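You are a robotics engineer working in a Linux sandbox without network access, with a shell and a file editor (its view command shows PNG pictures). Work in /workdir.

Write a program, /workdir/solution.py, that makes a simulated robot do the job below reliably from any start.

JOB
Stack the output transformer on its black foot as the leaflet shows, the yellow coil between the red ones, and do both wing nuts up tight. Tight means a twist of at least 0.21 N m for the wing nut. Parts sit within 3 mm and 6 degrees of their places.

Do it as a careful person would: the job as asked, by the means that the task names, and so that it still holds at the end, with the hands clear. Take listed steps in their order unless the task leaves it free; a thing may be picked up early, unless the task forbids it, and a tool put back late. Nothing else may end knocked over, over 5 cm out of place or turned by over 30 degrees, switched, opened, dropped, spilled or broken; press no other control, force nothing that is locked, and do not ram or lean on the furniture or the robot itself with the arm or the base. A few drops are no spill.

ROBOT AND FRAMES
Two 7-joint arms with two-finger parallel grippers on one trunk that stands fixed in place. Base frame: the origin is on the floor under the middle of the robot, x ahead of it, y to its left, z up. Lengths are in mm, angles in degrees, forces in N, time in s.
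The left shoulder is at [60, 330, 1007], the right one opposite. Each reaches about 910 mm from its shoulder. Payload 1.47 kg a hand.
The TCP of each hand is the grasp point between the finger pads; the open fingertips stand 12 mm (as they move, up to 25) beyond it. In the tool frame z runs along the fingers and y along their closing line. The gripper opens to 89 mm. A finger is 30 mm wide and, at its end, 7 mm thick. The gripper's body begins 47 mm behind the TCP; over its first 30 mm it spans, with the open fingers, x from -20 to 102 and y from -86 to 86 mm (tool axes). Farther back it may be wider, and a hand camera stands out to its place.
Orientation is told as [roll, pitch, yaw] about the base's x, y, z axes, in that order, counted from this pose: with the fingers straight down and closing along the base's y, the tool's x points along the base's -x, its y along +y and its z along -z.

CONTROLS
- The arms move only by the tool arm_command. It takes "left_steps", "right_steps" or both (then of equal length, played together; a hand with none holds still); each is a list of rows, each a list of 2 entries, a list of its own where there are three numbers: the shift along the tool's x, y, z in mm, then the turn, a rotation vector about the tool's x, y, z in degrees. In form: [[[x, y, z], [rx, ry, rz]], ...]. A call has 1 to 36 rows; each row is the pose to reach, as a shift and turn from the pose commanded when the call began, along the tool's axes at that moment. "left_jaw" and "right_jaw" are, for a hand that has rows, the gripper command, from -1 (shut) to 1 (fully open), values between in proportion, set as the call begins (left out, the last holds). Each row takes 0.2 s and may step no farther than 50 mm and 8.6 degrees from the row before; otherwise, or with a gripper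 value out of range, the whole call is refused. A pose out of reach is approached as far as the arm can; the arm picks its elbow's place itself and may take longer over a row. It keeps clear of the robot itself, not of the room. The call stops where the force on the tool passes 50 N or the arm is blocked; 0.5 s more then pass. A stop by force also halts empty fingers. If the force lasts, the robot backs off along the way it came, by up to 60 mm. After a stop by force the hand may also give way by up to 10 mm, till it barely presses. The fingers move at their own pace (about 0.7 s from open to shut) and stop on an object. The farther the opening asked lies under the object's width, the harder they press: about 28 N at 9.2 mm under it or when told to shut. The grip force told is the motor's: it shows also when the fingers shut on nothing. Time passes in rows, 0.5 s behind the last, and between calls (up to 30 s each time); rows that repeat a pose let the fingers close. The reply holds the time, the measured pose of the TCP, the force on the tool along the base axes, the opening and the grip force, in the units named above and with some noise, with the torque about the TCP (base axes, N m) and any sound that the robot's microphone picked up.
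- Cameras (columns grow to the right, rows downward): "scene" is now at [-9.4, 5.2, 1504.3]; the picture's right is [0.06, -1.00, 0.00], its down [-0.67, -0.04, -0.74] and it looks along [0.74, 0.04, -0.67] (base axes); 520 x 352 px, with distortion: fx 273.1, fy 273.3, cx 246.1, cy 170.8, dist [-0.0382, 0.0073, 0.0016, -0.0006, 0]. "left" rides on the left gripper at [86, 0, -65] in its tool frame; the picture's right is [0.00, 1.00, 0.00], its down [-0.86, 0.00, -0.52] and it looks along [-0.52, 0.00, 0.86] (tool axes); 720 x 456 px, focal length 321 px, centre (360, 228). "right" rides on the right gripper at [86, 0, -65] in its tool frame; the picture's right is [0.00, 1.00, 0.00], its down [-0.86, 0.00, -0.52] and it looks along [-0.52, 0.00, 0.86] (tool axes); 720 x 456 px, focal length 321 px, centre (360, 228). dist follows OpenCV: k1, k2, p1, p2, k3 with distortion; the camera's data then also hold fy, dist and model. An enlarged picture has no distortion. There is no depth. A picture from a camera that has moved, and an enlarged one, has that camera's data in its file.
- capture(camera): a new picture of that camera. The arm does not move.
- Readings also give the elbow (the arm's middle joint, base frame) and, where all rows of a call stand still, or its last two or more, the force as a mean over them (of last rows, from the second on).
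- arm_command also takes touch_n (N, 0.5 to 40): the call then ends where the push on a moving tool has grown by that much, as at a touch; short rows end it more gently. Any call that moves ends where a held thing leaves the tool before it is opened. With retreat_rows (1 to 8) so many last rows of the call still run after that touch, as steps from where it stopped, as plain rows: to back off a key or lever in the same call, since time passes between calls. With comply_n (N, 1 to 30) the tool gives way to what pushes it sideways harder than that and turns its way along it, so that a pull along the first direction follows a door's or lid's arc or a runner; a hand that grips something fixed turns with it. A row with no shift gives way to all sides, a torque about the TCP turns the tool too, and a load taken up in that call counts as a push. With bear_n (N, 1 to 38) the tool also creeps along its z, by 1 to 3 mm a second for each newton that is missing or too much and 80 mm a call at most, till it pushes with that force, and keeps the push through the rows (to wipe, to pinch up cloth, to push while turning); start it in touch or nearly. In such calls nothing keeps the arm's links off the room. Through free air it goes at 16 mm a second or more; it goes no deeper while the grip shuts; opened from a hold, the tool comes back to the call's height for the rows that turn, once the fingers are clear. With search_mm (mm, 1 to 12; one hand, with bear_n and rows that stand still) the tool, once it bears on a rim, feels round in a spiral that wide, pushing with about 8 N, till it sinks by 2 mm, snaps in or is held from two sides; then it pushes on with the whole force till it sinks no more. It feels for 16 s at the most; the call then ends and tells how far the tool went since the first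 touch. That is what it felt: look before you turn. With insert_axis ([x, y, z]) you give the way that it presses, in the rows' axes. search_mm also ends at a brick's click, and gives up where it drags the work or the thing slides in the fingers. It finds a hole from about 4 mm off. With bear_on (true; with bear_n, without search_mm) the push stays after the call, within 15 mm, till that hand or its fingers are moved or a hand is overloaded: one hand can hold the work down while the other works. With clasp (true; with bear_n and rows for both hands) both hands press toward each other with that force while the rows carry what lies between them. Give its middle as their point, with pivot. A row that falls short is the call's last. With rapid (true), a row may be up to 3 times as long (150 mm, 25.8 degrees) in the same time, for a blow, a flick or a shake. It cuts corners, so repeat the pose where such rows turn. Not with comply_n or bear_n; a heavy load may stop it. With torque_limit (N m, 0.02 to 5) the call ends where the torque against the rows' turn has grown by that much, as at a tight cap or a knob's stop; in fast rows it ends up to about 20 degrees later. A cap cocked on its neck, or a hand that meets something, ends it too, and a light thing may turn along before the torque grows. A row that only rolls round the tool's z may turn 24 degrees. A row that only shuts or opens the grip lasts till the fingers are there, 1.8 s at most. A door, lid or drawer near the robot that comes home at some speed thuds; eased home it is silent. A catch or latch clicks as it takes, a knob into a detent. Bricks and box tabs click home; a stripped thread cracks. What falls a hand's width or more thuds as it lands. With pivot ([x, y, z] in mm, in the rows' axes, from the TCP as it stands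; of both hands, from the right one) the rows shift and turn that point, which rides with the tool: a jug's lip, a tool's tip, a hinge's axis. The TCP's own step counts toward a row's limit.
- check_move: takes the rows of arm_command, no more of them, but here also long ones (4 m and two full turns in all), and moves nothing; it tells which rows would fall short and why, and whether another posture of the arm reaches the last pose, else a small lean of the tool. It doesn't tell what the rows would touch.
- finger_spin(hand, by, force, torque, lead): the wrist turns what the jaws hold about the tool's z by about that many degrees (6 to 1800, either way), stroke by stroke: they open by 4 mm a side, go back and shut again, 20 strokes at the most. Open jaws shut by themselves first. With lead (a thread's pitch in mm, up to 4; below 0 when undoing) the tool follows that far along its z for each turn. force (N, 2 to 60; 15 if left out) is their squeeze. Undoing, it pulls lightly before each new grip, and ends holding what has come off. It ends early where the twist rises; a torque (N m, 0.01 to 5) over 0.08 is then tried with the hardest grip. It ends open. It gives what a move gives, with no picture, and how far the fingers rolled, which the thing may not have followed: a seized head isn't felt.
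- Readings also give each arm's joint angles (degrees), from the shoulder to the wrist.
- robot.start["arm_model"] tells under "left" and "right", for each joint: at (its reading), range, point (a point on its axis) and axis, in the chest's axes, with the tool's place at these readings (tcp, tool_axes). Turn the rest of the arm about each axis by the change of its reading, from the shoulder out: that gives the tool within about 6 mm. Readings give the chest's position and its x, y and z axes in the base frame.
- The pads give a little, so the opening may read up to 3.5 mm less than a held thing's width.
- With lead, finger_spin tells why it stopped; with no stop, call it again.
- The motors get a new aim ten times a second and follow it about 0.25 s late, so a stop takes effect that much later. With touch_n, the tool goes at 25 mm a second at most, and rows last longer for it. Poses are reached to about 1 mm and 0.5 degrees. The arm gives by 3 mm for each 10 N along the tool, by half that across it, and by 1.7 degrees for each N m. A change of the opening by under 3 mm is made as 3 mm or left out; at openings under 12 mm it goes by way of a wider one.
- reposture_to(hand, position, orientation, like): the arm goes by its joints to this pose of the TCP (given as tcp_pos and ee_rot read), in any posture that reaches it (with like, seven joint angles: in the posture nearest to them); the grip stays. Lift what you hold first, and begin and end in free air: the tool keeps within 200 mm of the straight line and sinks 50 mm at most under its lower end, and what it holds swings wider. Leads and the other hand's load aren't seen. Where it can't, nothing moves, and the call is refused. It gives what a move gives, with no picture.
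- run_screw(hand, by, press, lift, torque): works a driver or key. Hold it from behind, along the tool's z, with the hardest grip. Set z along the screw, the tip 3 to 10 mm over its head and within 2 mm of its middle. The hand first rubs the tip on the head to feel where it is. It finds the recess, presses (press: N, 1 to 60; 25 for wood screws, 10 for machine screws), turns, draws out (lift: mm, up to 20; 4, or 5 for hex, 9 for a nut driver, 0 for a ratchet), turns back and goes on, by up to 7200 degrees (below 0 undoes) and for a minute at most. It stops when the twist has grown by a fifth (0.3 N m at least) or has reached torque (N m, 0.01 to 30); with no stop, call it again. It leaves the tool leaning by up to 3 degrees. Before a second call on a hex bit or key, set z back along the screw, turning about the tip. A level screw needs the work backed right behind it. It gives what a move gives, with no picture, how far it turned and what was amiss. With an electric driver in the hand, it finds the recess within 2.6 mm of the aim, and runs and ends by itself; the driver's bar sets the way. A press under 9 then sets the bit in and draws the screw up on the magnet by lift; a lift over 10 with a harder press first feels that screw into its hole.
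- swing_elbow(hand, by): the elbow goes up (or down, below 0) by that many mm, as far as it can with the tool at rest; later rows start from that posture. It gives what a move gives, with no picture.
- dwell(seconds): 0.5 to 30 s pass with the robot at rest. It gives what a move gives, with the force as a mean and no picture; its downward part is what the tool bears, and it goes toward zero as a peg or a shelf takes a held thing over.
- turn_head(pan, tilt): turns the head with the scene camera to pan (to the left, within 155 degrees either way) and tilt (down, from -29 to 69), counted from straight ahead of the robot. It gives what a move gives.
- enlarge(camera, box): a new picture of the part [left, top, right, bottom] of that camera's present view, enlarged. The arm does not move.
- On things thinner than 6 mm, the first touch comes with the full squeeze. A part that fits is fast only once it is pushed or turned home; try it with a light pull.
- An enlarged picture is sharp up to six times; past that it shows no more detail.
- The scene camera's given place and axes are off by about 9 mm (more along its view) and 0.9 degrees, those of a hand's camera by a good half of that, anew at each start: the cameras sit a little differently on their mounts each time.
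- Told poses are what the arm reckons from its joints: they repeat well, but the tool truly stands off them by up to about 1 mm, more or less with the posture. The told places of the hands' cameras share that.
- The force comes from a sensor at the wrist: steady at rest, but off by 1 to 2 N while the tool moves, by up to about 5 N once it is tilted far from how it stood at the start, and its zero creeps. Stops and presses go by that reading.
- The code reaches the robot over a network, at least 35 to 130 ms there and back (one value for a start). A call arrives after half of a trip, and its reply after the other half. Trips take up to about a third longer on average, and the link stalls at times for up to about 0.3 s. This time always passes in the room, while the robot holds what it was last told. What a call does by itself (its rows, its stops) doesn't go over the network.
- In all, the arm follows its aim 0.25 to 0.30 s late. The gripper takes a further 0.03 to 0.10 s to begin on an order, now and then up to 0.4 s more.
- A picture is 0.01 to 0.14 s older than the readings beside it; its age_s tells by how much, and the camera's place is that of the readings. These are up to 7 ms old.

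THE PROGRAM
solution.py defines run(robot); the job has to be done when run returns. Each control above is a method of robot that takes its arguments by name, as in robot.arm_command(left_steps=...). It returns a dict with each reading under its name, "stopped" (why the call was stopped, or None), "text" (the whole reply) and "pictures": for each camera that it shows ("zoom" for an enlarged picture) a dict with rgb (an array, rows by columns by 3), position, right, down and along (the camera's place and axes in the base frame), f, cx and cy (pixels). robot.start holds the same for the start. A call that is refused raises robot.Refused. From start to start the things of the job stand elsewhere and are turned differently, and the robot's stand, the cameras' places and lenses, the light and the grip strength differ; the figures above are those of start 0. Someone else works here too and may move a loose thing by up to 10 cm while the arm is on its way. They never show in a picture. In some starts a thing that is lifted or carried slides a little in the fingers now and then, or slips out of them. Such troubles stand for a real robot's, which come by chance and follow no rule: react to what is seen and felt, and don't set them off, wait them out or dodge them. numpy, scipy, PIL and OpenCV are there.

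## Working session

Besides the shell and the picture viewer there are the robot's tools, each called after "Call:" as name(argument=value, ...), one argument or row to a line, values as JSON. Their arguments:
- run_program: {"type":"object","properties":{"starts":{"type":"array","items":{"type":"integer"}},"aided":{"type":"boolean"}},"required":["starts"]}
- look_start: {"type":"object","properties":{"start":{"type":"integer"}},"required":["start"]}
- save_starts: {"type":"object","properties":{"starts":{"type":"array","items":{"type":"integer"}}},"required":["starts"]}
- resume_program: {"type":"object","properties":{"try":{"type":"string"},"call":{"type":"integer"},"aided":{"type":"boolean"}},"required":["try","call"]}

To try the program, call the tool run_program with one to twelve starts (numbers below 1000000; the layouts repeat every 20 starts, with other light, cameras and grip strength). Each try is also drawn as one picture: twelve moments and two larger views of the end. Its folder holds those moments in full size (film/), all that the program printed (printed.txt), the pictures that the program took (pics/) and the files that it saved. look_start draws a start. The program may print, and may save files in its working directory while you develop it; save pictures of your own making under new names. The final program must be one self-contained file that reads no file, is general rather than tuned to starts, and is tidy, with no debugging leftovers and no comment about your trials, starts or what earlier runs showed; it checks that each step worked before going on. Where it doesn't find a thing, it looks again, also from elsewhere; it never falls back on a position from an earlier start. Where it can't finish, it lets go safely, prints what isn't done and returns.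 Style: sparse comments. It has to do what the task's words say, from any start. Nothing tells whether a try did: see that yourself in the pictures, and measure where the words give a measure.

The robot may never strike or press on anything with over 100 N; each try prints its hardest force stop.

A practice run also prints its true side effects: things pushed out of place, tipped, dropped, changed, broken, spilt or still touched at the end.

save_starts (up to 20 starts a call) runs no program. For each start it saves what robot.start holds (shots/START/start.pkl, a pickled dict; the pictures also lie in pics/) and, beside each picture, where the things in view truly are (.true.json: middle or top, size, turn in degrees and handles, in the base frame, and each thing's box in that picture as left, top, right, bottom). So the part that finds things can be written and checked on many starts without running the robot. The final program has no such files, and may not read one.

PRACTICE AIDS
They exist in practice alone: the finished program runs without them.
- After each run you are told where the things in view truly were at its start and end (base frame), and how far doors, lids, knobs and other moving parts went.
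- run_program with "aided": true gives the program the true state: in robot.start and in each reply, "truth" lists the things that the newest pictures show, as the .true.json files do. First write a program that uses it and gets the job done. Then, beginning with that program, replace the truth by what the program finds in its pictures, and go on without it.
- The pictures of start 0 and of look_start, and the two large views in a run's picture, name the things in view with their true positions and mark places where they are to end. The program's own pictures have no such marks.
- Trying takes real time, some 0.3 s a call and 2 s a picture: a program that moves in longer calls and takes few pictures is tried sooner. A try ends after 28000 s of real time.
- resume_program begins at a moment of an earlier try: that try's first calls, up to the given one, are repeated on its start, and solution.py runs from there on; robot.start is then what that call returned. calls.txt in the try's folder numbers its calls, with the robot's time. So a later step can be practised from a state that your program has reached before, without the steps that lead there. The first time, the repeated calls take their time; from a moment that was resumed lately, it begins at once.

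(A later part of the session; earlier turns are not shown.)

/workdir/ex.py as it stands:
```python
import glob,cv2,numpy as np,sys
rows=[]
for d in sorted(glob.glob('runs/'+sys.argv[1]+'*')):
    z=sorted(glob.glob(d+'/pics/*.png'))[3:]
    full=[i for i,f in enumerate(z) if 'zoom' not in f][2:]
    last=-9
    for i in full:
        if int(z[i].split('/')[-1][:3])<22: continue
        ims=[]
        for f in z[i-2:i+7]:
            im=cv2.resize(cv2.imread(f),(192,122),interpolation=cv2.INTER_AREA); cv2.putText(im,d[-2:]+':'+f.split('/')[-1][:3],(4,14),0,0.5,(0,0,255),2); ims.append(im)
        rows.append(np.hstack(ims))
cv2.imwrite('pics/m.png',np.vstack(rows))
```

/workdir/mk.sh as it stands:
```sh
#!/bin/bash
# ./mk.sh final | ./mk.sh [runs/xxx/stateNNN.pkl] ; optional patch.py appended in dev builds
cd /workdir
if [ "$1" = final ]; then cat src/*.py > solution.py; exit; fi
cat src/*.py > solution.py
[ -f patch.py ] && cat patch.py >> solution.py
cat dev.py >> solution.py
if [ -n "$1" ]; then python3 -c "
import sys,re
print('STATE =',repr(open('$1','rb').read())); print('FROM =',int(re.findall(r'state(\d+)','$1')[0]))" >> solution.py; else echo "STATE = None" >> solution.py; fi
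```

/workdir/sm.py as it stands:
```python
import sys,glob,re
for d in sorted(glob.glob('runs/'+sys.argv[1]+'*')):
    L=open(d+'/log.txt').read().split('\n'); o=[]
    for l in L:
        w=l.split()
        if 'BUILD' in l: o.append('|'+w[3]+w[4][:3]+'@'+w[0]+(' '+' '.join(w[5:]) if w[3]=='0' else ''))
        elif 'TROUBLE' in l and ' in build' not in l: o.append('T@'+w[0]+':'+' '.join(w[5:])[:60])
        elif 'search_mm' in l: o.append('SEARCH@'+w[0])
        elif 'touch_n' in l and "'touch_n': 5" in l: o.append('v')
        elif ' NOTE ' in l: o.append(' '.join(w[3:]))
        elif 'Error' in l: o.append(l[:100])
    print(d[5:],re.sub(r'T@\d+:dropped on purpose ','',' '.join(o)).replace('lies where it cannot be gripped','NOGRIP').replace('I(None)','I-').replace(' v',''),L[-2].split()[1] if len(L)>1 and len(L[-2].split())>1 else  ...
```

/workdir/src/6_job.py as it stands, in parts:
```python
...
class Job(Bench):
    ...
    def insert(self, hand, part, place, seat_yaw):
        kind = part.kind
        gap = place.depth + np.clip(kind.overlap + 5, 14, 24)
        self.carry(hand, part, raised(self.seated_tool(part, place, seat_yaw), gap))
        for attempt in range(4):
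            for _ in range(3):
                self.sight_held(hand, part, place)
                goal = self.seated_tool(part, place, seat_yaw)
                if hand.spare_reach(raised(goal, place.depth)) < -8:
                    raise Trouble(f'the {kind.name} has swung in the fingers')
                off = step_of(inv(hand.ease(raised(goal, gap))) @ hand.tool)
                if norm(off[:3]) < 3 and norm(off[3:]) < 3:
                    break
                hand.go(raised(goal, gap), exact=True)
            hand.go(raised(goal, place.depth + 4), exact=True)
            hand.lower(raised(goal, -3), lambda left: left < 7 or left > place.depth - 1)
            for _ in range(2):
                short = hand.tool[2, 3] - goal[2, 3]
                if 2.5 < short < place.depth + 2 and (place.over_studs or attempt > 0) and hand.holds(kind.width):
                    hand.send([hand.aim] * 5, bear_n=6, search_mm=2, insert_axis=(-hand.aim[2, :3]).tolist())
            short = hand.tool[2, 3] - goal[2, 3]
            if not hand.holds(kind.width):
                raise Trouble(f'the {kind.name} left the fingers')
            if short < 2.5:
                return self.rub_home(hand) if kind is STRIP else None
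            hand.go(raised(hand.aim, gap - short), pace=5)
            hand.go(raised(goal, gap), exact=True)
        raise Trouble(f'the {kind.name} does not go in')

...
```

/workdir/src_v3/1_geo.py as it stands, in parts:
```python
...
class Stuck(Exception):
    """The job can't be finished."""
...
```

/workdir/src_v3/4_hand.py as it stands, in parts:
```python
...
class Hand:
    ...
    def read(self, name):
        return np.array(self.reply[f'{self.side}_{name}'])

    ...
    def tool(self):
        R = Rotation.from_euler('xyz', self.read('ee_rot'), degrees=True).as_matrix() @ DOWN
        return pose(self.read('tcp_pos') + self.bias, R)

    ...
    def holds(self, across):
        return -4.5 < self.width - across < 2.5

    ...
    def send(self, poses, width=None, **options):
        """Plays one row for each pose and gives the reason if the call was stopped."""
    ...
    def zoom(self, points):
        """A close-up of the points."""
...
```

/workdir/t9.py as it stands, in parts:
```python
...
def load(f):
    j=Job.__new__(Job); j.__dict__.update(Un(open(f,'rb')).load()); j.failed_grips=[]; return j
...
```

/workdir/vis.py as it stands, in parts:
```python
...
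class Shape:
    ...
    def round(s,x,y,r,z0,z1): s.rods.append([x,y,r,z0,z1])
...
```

View /workdir/pics/m.png

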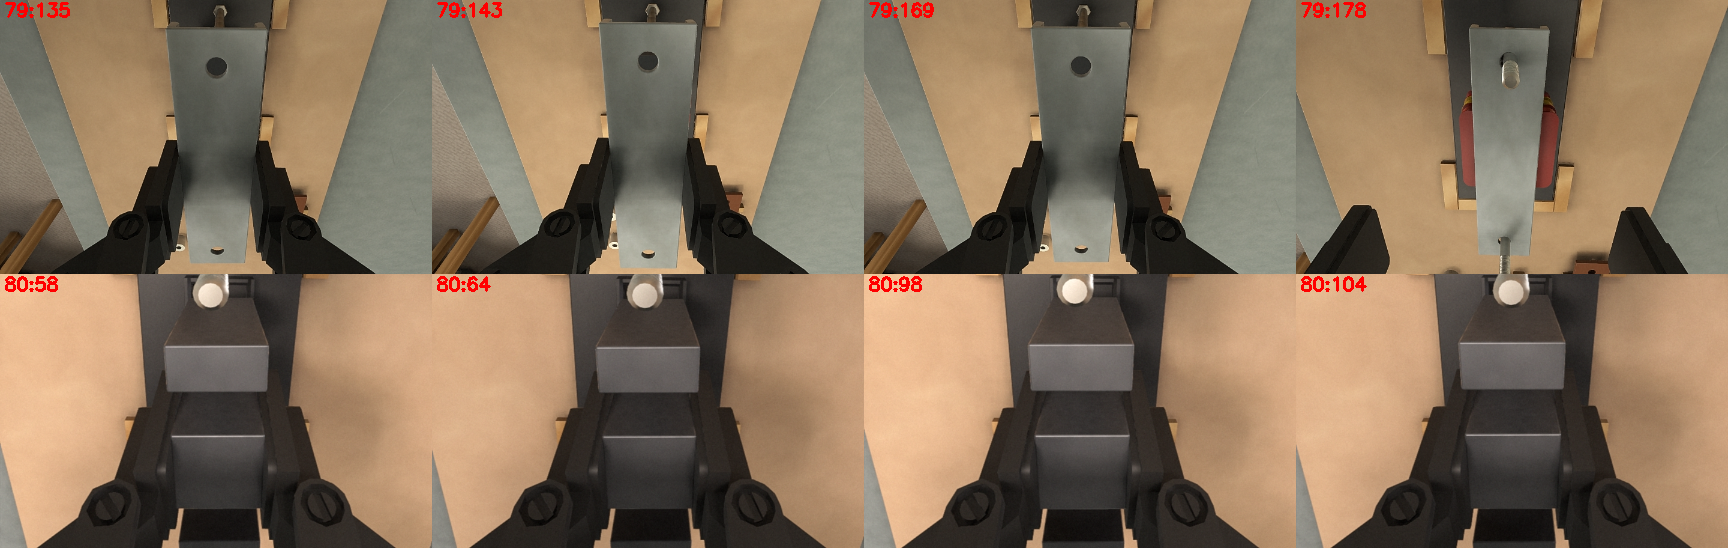

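```bash
cd /workdir && cat > patch.py <<'E'


_build = Job.build
def _b(self, place, lost=None):
    if len(self.stack) > 6: raise Stuck('dev stop')
    return _build(self, place, lost)
Job.build = _b
E
./mk.sh
```

```text
(no output)
```

Call:
run_program(
  starts=[80,79],
)

```text
start 80: the program ran to its end; ended at 220 s after 123 calls; force stops 0; side effects: none; picture: runs/049_start80/film.png
truly, at the start (base frame, mm): three-legged iron core middle [756.0, 170.0, 782.0], turned -90.0 degrees; red coil middle [706.0, 305.0, 763.0], turned -90.0 degrees; yellow coil middle [788.0, 305.0, 763.0], turned -90.0 degrees; red coil middle [624.0, 305.0, 763.0], turned -90.0 degrees; iron bar middle [656.0, 170.0, 771.0], turned -90.0 degrees; steel clamp channel middle [711.0, -260.0, 768.0], turned -90.0 degrees; terminal strip middle [781.0, -260.0, 770.0], turned -90.0 degrees; white collar middle [641.0, -230.0, 764.0], turned -90.0 degrees; white collar middle [641.0, -290.0, 764.0], turned -90.0 degrees; wing nut middle [691.0, -410.0, 766.0], turned -20.0 degrees; wing nut middle [771.0, -410.0, 766.0], turned 10.0 degrees
truly, at the end (base frame, mm): three-legged iron core middle [696.0, -51.0, 786.0], turned -89.0 degrees; red coil middle [695.0, -51.0, 804.0], turned -89.0 degrees; yellow coil middle [696.0, -51.0, 792.0], turned -88.0 degrees; red coil middle [696.0, -51.0, 780.0], turned -89.0 degrees; iron bar middle [695.0, -50.0, 818.0], turned -90.0 degrees; steel clamp channel middle [696.0, -50.0, 821.0], turned -90.0 degrees; terminal strip middle [781.0, -260.0, 770.0], turned -90.0 degrees; white collar middle [641.0, -230.0, 764.0], turned -90.0 degrees; white collar middle [641.0, -290.0, 764.0], turned -90.0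 degrees; wing nut middle [691.0, -410.0, 766.0], turned -20.0 degrees; teal t-shirt middle [684.0, 491.0, 789.0], its own corners (two of the hem, then the upper outer ends) [[692.0, 398.0, 748.0], [665.0, 502.0, 747.0], [813.0, 411.0, 757.0], [624.0, 422.0, 746.0]], the middle of its top edge [716.0, 602.0, 750.0], 12% lying open; folded teal t-shirt middle [707.0, -633.0, 774.0], turned -89.0 degrees; folded teal t-shirt middle [713.0, -628.0, 754.0], turned -91.0 degrees; transformer foot middle [696.0, -50.0, 808.0], turned -90.0 degrees; transformer board middle [686.0, -50.0, 758.0], turned -90.0 degrees
Stopped: dev stop. Not done: collar, collar, strip, wing nut, wing nut, tightening the wing nuts

start 79: the program ran to its end; ended at 496 s after 276 calls; force stops 0; side effects: none; picture: runs/049_start79/film.png
truly, at the start (base frame, mm): three-legged iron core middle [756.0, 170.0, 782.0], turned -90.0 degrees; red coil middle [706.0, 305.0, 763.0], turned -90.0 degrees; yellow coil middle [788.0, 305.0, 763.0], turned -90.0 degrees; red coil middle [624.0, 305.0, 763.0], turned -90.0 degrees; iron bar middle [656.0, 170.0, 771.0], turned -90.0 degrees; steel clamp channel middle [711.0, -260.0, 768.0], turned -90.0 degrees; terminal strip middle [781.0, -260.0, 770.0], turned -90.0 degrees; white collar middle [641.0, -230.0, 764.0], turned -90.0 degrees; white collar middle [641.0, -290.0, 764.0], turned -90.0 degrees; transformer foot middle [696.0, -50.0, 808.0], turned -90.0 degrees; transformer board middle [686.0, -50.0, 758.0], turned -90.0 degrees; teal t-shirt middle [683.0, 492.0, 789.0], its own corners (two of the hem, then the upper outer ends) [[692.0, 398.0, 748.0], [664.0, 502.0, 747.0], [812.0, 411.0, 757.0],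 [624.0, 423.0, 746.0]], the middle of its top edge [716.0, 602.0, 750.0], 12% lying open
truly, at the end (base frame, mm): three-legged iron core middle [695.0, -50.0, 786.0], turned -90.0 degrees; red coil middle [696.0, -51.0, 780.0], turned -91.0 degrees; yellow coil middle [696.0, -51.0, 792.0], turned -91.0 degrees; red coil middle [695.0, -50.0, 804.0], turned -90.0 degrees; iron bar middle [696.0, -50.0, 818.0], turned -90.0 degrees; steel clamp channel middle [697.0, -50.0, 821.0], turned -90.0 degrees; terminal strip middle [781.0, -260.0, 770.0], turned -90.0 degrees; white collar middle [641.0, -230.0, 764.0], turned -90.0 degrees; white collar middle [641.0, -290.0, 764.0], turned -90.0 degrees; wing nut middle [691.0, -410.0, 766.0], turned -20.0 degrees; wing nut middle [771.0, -410.0, 766.0], turned 10.0 degrees; teal t-shirt middle [683.0, 492.0, 789.0], its own corners (two of the hem, then the upper outer ends) [[692.0, 398.0, 748.0], [664.0, 502.0, 747.0], [812.0, 411.0, 757.0], [624.0, 423.0, 746.0]], the middle of its top edge [716.0, 602.0, 750.0], 12% lying open; folded teal t-shirt middle [707.0, -632.0, 774.0], turned -89.0 degrees; folded teal t-shirt middle [713.0, -628.0, 754.0], turned -91.0 degrees; transformer foot middle [696.0, -50.0, 808.0], turned -90.0 degrees; transformer board middle [686.0, -50.0, 758.0], turned -90.0 degrees
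Stopped: dev stop. Not done: collar, collar, strip, wing nut, wing nut, tightening the wing nuts
```

```bash
cd /workdir && python3 sm.py 049 | cut -c1-900; awk '$1>=22 && $1<=45' runs/049_start80/log.txt | cut -c1-300
```

```text
049_start79 v |0cor@22 cor1.21 red1.35 red1.39 yel1.34 bar1.08 cha1.37 col1.19 col1.20 str1.30 win1.19 win1.01 |1red@41 |2yel@55 |3red@69 T@76:stopped in row 5 (left hand): the held thing left the tool;  I(0.99,0) T@94:stopped in row 19 (left hand): the held thing left the tool; I- I- I- I(0.58,1) T@135:stopped in row 10 (right hand): the held thing left the tool I- I- I- I(0.75,4) PUT T@171:stopped in row 5 (right hand): the held thing left the tool; I(0.66,5) PUT I(0.70,1) T@211:stopped in row 7 (right hand): the held thing left the tool; I(0.72,1) |4bar@236 |5cha@255 |6col@274 496s
049_start80 v |0cor@24 cor1.14 red1.43 red1.37 yel1.26 bar1.34 cha1.43 col1.02 col1.08 str1.04 win1.04 |1red@43 |2yel@57 |3red@71 |4bar@85 |5cha@101 SEARCH@117 |6col@121 220s
22 43s    > l 12 {'left_jaw': -0.64} [568.4, -50.8, 803.2] [-0.2, 0.0, 180.0] F [0.1, 0.0, 0.2] Tz 0.0 w 15.6 
23 46s    > l 17 {'touch_n': 5.0} [568.7, -50.5, 782.2] [-0.2, 0.0, 180.0] F [-0.4, 0.4, 0.5] Tz 0.01 w 15.3 stopped in row 12 (left hand): the force on the tool changed by as much as was asked; the commanded pose now lies on the row's line, as far along as the tool got
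24 47s    > l 2  [568.7, -50.3, 802.5] [-0.2, 0.0, 180.0] F [-0.1, -0.2, -0.6] Tz 0.01 w 15.6 
24 47s   felt 756.2
24 47s BUILD 0 core cor1.14 red1.43 red1.37 yel1.26 bar1.34 cha1.43 col1.02 col1.08 str1.04 win1.04
24 47s   plan ('left', [0, 13, 0])
25 48s    > l 4  [567.7, -50.3, 909.8] [-0.2, 0.0, 180.0] F [0.2, -0.3, -0.5] Tz 0.0 w 15.6 
26 50s    > l 4 {'left_jaw': 1.0} [636.2, -49.8, 970.0] [0.3, 15.0, -180.0] F [-0.2, -0.3, 0.0] Tz 0.01 w 88.7 
28 52s    > l 9 {'left_jaw': 1.0} [674.5, -49.3, 909.4] [5.2, 0.9, -129.9] F [-0.1, -0.2, -0.1] Tz 0.0 w 88.7 
29 52s      fit foot [696.8 -50.4 756.3 y90.2 t0.0] 0.74 z027
29 52s      fit foot [696.8 -50.4 756.3 y90.2 t0.0] 0.70 z027
30 58s    > l 22 {'left_jaw': 1.0} [756.0, 172.2, 860.9] [-0.3, 13.0, 90.1] F [-0.1, -0.3, -0.2] Tz 0.01 w 88.7 
31 58s      fit core [756.5 169.4 756.2 y90.0 t0.0] 0.86 z031
31 58s   pinch [756.5 171.3 799.1 y90.0 t13.0] [25.4 14.  34.8]
32 59s    > l 4 {'left_jaw': -0.11} [755.2, 171.7, 837.2] [-0.1, 13.0, 90.0] F [0.2, -0.4, -0.3] Tz 0.0 w 39.1 
33 62s    > l 11 {'touch_n': 6} [755.3, 171.0, 799.7] [-0.1, 13.0, 90.0] F [-0.2, -0.4, -0.2] Tz 0.01 w 39.1 
34 63s    > l 1 {'left_jaw': -1.0} [755.5, 171.3, 799.7] [-0.1, 13.0, 90.0] F [1.8, 0.0, 0.3] Tz -0.01 w 24.8 
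35 64s    > l 4  [755.6, 170.9, 803.8] [0.0, 13.0, 90.0] F [0.1, -0.2, -5.9] Tz 0.0 w 24.8 
36 70s    > l 22  [695.8, -49.3, 834.7] [0.0, 12.8, 90.3] F [0.2, -0.5, -5.5] Tz -0.01 w 24.8 
37 70s      fit core [696.6 -50.6 791.2 y90.2 t0.2] 0.83 z037
37 70s      fit core [696.7 -51.0 791.4 y90.2 t0.2] 0.85 z037
37 70s      fit foot [696.3 -50.4 756.3 y90.4 t0.0] 0.81 z037
37 70s   held [  8.5   -0.24 -42.21  -0.28 -12.83  -0.23]
38 71s    > l 4  [695.8, -48.4, 814.7] [0.4, 12.8, 90.9] F [0.0, -0.4, -5.7] Tz 0.0 w 24.8 
39 74s    > l 11 {'touch_n': 5.0} [696.0, -49.3, 804.1] [0.4, 12.9, 90.9] F [0.3, -0.2, -4.1] Tz 0.02 w 24.8 stopped in row 11 (left hand): the force on the tool changed by as much as was asked; the commanded pose now lies on the row's line, as far along as the tool got
40 75s    > l 1 {'left_jaw': -0.2} [695.4, -49.3, 803.9] [0.2, 13.0, 90.4] F [-0.5, -0.3, -0.5] Tz 0.02 w 35.7 
41 77s    > l 7  [694.9, -48.9, 891.8] [-1.3, 13.8, 90.3] F [0.1, -0.1, -0.5] Tz -0.01 w 35.7 
42 79s    > l 1 {'left_jaw': 1.0} [694.9, -48.8, 891.6] [-1.2, 13.8, 90.3] F [-0.1, 0.0, -0.6] Tz -0.01 w 88.7 
43 79s      fit core [696.1 -50.9 760.1 y90.8 t0.0] 0.79 z043
43 79s      fit foot [696.0 -50.3 756.3 y90.3 t0.0] 0.67 z043
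43 79s   seat off [-0.57 -0.12 -0.15  0.   -0.01  0.52]
43 79s BUILD 1 red coil 
43 79s   plan ('left', [0, 13, 0])
44 82s    > l 14 {'left_jaw': 1.0} [624.2, 309.0, 817.2] [0.0, 13.0, 89.9] F [-0.1, -0.3, -0.5] Tz 0.01 w 88.7 
45 82s      fit red coil [624.6 304.4 756.7 y90.1 t0.0] 1.00 z045
45 82s   pinch [624.6 308.4 782.1 y90.1 t13.0] [54.  14.  10.8]
```

```bash
cd /workdir && cat > solution.py <<'E'
import numpy as np
def show(r):
    for k in ('left_tcp_pos','left_ee_rot','left_contact_force','left_ft_torque','left_gripper_width','stopped'): print(k, r.get(k), end=' | ')
    print()
def truth(r):
    for t in r.get('truth') or []:
        if 'core' in str(t)[:80] or 'foot' in str(t)[:80]: print(str(t)[:330])
def run(robot):
    show(robot.start)
    r = robot.dwell(seconds=1); show(r)
    r = robot.capture(camera='left'); truth(r)
    r = robot.enlarge(camera='left', box=[240,60,480,260])
    r = robot.capture(camera='right'); truth(r)
E
cat runs/049_start80/pics/0*zoom.json | python3 -c "
import sys,re,json
import glob
for f in sorted(glob.glob('runs/049_start80/pics/0[34]*zoom.json'))+sorted(glob.glob('runs/048_start80/pics/0[345]*zoom.json')):
    j=json.load(open(f)); print(f[5:],[round(v,1) for v in j['position']],[round(v,3) for v in j['along']],[round(v,3) for v in j['right']])"
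```

```text
049_start80/pics/033_zoom.json [703.6, -49.9, 1054.5] [-0.28, -0.003, -0.96] [0.001, -1.0, 0.003]
049_start80/pics/035_zoom.json [725.7, 19.8, 974.9] [-0.264, -0.435, -0.861] [0.765, -0.638, 0.088]
049_start80/pics/038_zoom.json [756.7, 102.5, 942.8] [0.001, 0.312, -0.95] [-1.0, -0.005, -0.002]
049_start80/pics/046_zoom.json [697.0, -119.1, 916.6] [-0.003, 0.315, -0.949] [-1.0, -0.006, 0.002]
048_start80/pics/033_zoom.json [704.1, -51.7, 1054.2] [-0.282, 0.005, -0.959] [0.005, -1.0, -0.006]
048_start80/pics/035_zoom.json [726.2, 19.0, 974.4] [-0.268, -0.437, -0.858] [0.764, -0.64, 0.087]
048_start80/pics/038_zoom.json [756.6, 101.9, 942.9] [-0.0, 0.314, -0.949] [-1.0, -0.003, -0.001]
048_start80/pics/046_zoom.json [696.7, -118.2, 917.4] [-0.003, 0.314, -0.95] [-1.0, -0.006, 0.001]
048_start80/pics/052_zoom.json [696.2, -119.1, 916.5] [-0.008, 0.318, -0.948] [-1.0, -0.01, 0.005]
048_start80/pics/058_zoom.json [697.3, -119.3, 916.6] [-0.016, 0.319, -0.948] [-1.0, -0.026, 0.008]
```

Call:
resume_program(
  try="048_start80",
  call=39,
  aided=true,
)

```text
start 80: the program ran to its end; ended at 75 s after 4 calls; force stops 0; side effects: ot core is still touched; picture: runs/050_start80/film.png
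truly, at the start (base frame, mm): three-legged iron core middle [756.0, 170.0, 782.0], turned -90.0 degrees; red coil middle [706.0, 305.0, 763.0], turned -90.0 degrees; yellow coil middle [788.0, 305.0, 763.0], turned -90.0 degrees; red coil middle [624.0, 305.0, 763.0], turned -90.0 degrees; iron bar middle [656.0, 170.0, 771.0], turned -90.0 degrees; steel clamp channel middle [711.0, -260.0, 768.0], turned -90.0 degrees; terminal strip middle [781.0, -260.0, 770.0], turned -90.0 degrees; white collar middle [641.0, -230.0, 764.0], turned -90.0 degrees; white collar middle [641.0, -290.0, 764.0], turned -90.0 degrees; wing nut middle [691.0, -410.0, 766.0], turned -20.0 degrees; wing nut middle [771.0, -410.0, 766.0], turned 10.0 degrees
truly, at the end (base frame, mm): three-legged iron core middle [695.0, -50.0, 795.0], turned -89.0 degrees; red coil middle [706.0, 305.0, 763.0], turned -90.0 degrees; red coil middle [624.0, 305.0, 763.0], turned -90.0 degrees; iron bar middle [656.0, 170.0, 771.0], turned -90.0 degrees; steel clamp channel middle [711.0, -260.0, 768.0], turned -90.0 degrees; terminal strip middle [781.0, -260.0, 770.0], turned -90.0 degrees; white collar middle [641.0, -230.0, 764.0], turned -90.0 degrees; white collar middle [641.0, -290.0, 764.0], turned -90.0 degrees; transformer foot middle [696.0, -50.0, 808.0], turned -90.0 degrees; transformer board middle [686.0, -50.0, 758.0], turned -90.0 degrees; folded teal t-shirt middle [707.0, -633.0, 774.0], turned -89.0 degrees; leaflet middle [1068.0, -18.0, 878.0], turned -73.0 degrees; folded teal t-shirt middle [713.0, -628.0, 754.0], turned -91.0 degrees
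left_tcp_pos [694.3, -48.5, 813.3] | left_ee_rot [0.4, 12.3, 91.2] | left_contact_force [-0.6, -0.2, -3.3] | left_ft_torque [0.05, 0.01, 0.01] | left_gripper_width 24.8 | stopped stopped in row 6 (left hand): the force on the tool changed by as much as was asked; the commanded pose now lies on the row's line, as far along as the tool got | 
left_tcp_pos [694.6, -48.7, 813.2] | left_ee_rot [0.3, 12.3, 91.2] | left_contact_force [-0.2, 0.2, -5.4] | left_ft_torque [-0.02, -0.02, 0.01] | left_gripper_width 24.8 | stopped None | 
{'name': 'three-legged iron core', 'centre': [695.0, -50.0, 795.0], 'size': [76.0, 25.0, 51.0], 'yaw': -89.0, 'tilt': 1, 'foot_top_z': [769.0, 821.0]}
{'name': 'transformer foot', 'centre': [696.0, -50.0, 808.0], 'size': [150.0, 80.0, 103.0], 'yaw': -90.0, 'tilt': 0, 'foot_top_z': [757.0, 860.0]}
{'name': 'three-legged iron core', 'centre': [695.0, -50.0, 795.0], 'size': [76.0, 25.0, 51.0], 'yaw': -89.0, 'tilt': 1, 'foot_top_z': [769.0, 821.0]}
{'name': 'transformer foot', 'centre': [696.0, -50.0, 808.0], 'size': [150.0, 80.0, 103.0], 'yaw': -90.0, 'tilt': 0, 'foot_top_z': [757.0, 860.0]}
```

```bash
cd /workdir && sed -n 104,118p runs/048_start79/calls.txt | tr '\n' ';'; cat > solution.py <<'E'
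import numpy as np
def show(r):
    for k in ('right_tcp_pos','right_ee_rot','right_contact_force','right_ft_torque','right_gripper_width','stopped'): print(k, r.get(k), end=' | ')
    print()
def truth(r):
    for t in r.get('truth') or []:
        if 'channel' in str(t)[:80] or 'foot' in str(t)[:80]: print(str(t)[:330])
def run(robot):
    show(robot.start)
    r = robot.dwell(seconds=1); show(r)
    r = robot.capture(camera='right'); truth(r)
    r = robot.enlarge(camera='right', box=[280,40,440,140])
    r = robot.enlarge(camera='right', box=[280,260,440,360])
E
```

```text
104 185.8 s enlarge;105 187.4 s arm_command;106 189.1 s arm_command;107 190.1 s arm_command;108 191.4 s arm_command;109 196.5 s arm_command;110 196.5 s enlarge;111 198.1 s arm_command;112 200.8 s arm_command;113 214.2 s arm_command;114 220.1 s arm_command;115 223.3 s arm_command;116 224.7 s arm_command;117 224.7 s enlarge;118 226.6 s arm_command;
```

Call:
resume_program(
  try="048_start79",
  call=112,
  aided=true,
)

```text
start 79: the program ran to its end; ended at 203 s after 4 calls; force stops 0; side effects: ot clamp is still touched; picture: runs/051_start79/film.png
truly, at the start (base frame, mm): three-legged iron core middle [756.0, 170.0, 782.0], turned -90.0 degrees; red coil middle [706.0, 305.0, 763.0], turned -90.0 degrees; yellow coil middle [788.0, 305.0, 763.0], turned -90.0 degrees; red coil middle [624.0, 305.0, 763.0], turned -90.0 degrees; iron bar middle [656.0, 170.0, 771.0], turned -90.0 degrees; steel clamp channel middle [711.0, -260.0, 768.0], turned -90.0 degrees; terminal strip middle [781.0, -260.0, 770.0], turned -90.0 degrees; white collar middle [641.0, -230.0, 764.0], turned -90.0 degrees; white collar middle [641.0, -290.0, 764.0], turned -90.0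 degrees; transformer foot middle [696.0, -50.0, 808.0], turned -90.0 degrees; transformer board middle [686.0, -50.0, 758.0], turned -90.0 degrees; teal t-shirt middle [683.0, 492.0, 789.0], its own corners (two of the hem, then the upper outer ends) [[692.0, 398.0, 748.0], [664.0, 502.0, 747.0], [812.0, 411.0, 757.0], [624.0, 423.0, 746.0]], the middle of its top edge [716.0, 602.0, 750.0], 12% lying open
truly, at the end (base frame, mm): three-legged iron core middle [696.0, -51.0, 786.0], turned -90.0 degrees; red coil middle [696.0, -51.0, 780.0], turned -90.0 degrees; yellow coil middle [696.0, -51.0, 792.0], turned -89.0 degrees; red coil middle [696.0, -51.0, 804.0], turned -90.0 degrees; iron bar middle [696.0, -50.0, 818.0], turned -90.0 degrees; steel clamp channel middle [694.0, -50.0, 856.0], turned -91.0 degrees; terminal strip middle [781.0, -260.0, 770.0], turned -90.0 degrees; white collar middle [641.0, -230.0, 764.0], turned -90.0 degrees; white collar middle [641.0, -290.0, 764.0], turned -90.0 degrees; wing nut middle [691.0, -410.0, 766.0], turned -20.0 degrees; wing nut middle [771.0, -410.0, 766.0], turned 10.0 degrees; transformer foot middle [696.0, -50.0, 808.0], turned -90.0 degrees; transformer board middle [686.0, -50.0, 758.0], turned -90.0 degrees; teal t-shirt middle [683.0, 492.0, 789.0], its own corners (two of the hem, then the upper outer ends) [[692.0, 398.0, 748.0], [664.0, 502.0, 747.0], [812.0, 411.0, 757.0], [624.0, 423.0, 746.0]], the middle of its top edge [716.0, 602.0, 750.0], 12% lying open; leaflet middle [1062.0, 87.0, 878.0], turned -94.0 degrees
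right_tcp_pos [694.3, -50.3, 877.0] | right_ee_rot [-0.2, 0.0, -91.2] | right_contact_force [-0.1, 0.1, -0.6] | right_ft_torque [-0.07, -0.05, 0.02] | right_gripper_width 32.9 | stopped stopped in row 11 (right hand): the force on the tool changed by as much as was asked; the commanded pose now lies on the row's line, as far along as the tool got | 
right_tcp_pos [694.3, -50.2, 877.0] | right_ee_rot [-0.2, 0.1, -91.2] | right_contact_force [-0.2, -0.3, -0.9] | right_ft_torque [-0.04, -0.07, -0.01] | right_gripper_width 32.9 | stopped None | 
{'name': 'steel clamp channel', 'centre': [694.0, -50.0, 856.0], 'size': [134.0, 33.0, 12.0], 'yaw': -91.0, 'tilt': 1, 'foot_top_z': [849.0, 863.0]}
{'name': 'transformer foot', 'centre': [696.0, -50.0, 808.0], 'size': [150.0, 80.0, 103.0], 'yaw': -90.0, 'tilt': 0, 'foot_top_z': [757.0, 860.0]}
```

```bash
cd /workdir && rm -f patch.py && python3 - <<'E'
p='src/6_job.py'; s=open(p).read()
old='''            for _ in range(2):
                short = hand.tool[2, 3] - goal[2, 3]
                if 2.5 < short < place.depth + 2 and (place.over_studs or attempt > 0) and hand.holds(kind.width):
                    hand.send([hand.aim] * 5, bear_n=6, search_mm=2, insert_axis=(-hand.aim[2, :3]).tolist())
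'''
new='''            feel = place.over_studs or attempt > 0 and place.depth > 0
            for _ in range(2):
                if feel and hand.tool[2, 3] - goal[2, 3] > 2.5 and hand.holds(kind.width):
                    hand.send([hand.aim] * 5, bear_n=6, search_mm=2, insert_axis=(-hand.aim[2, :3]).tolist())
'''
assert old in s; open(p,'w').write(s.replace(old,new))
E
./mk.sh && tail -1 solution.py
```

```text
STATE = None
```

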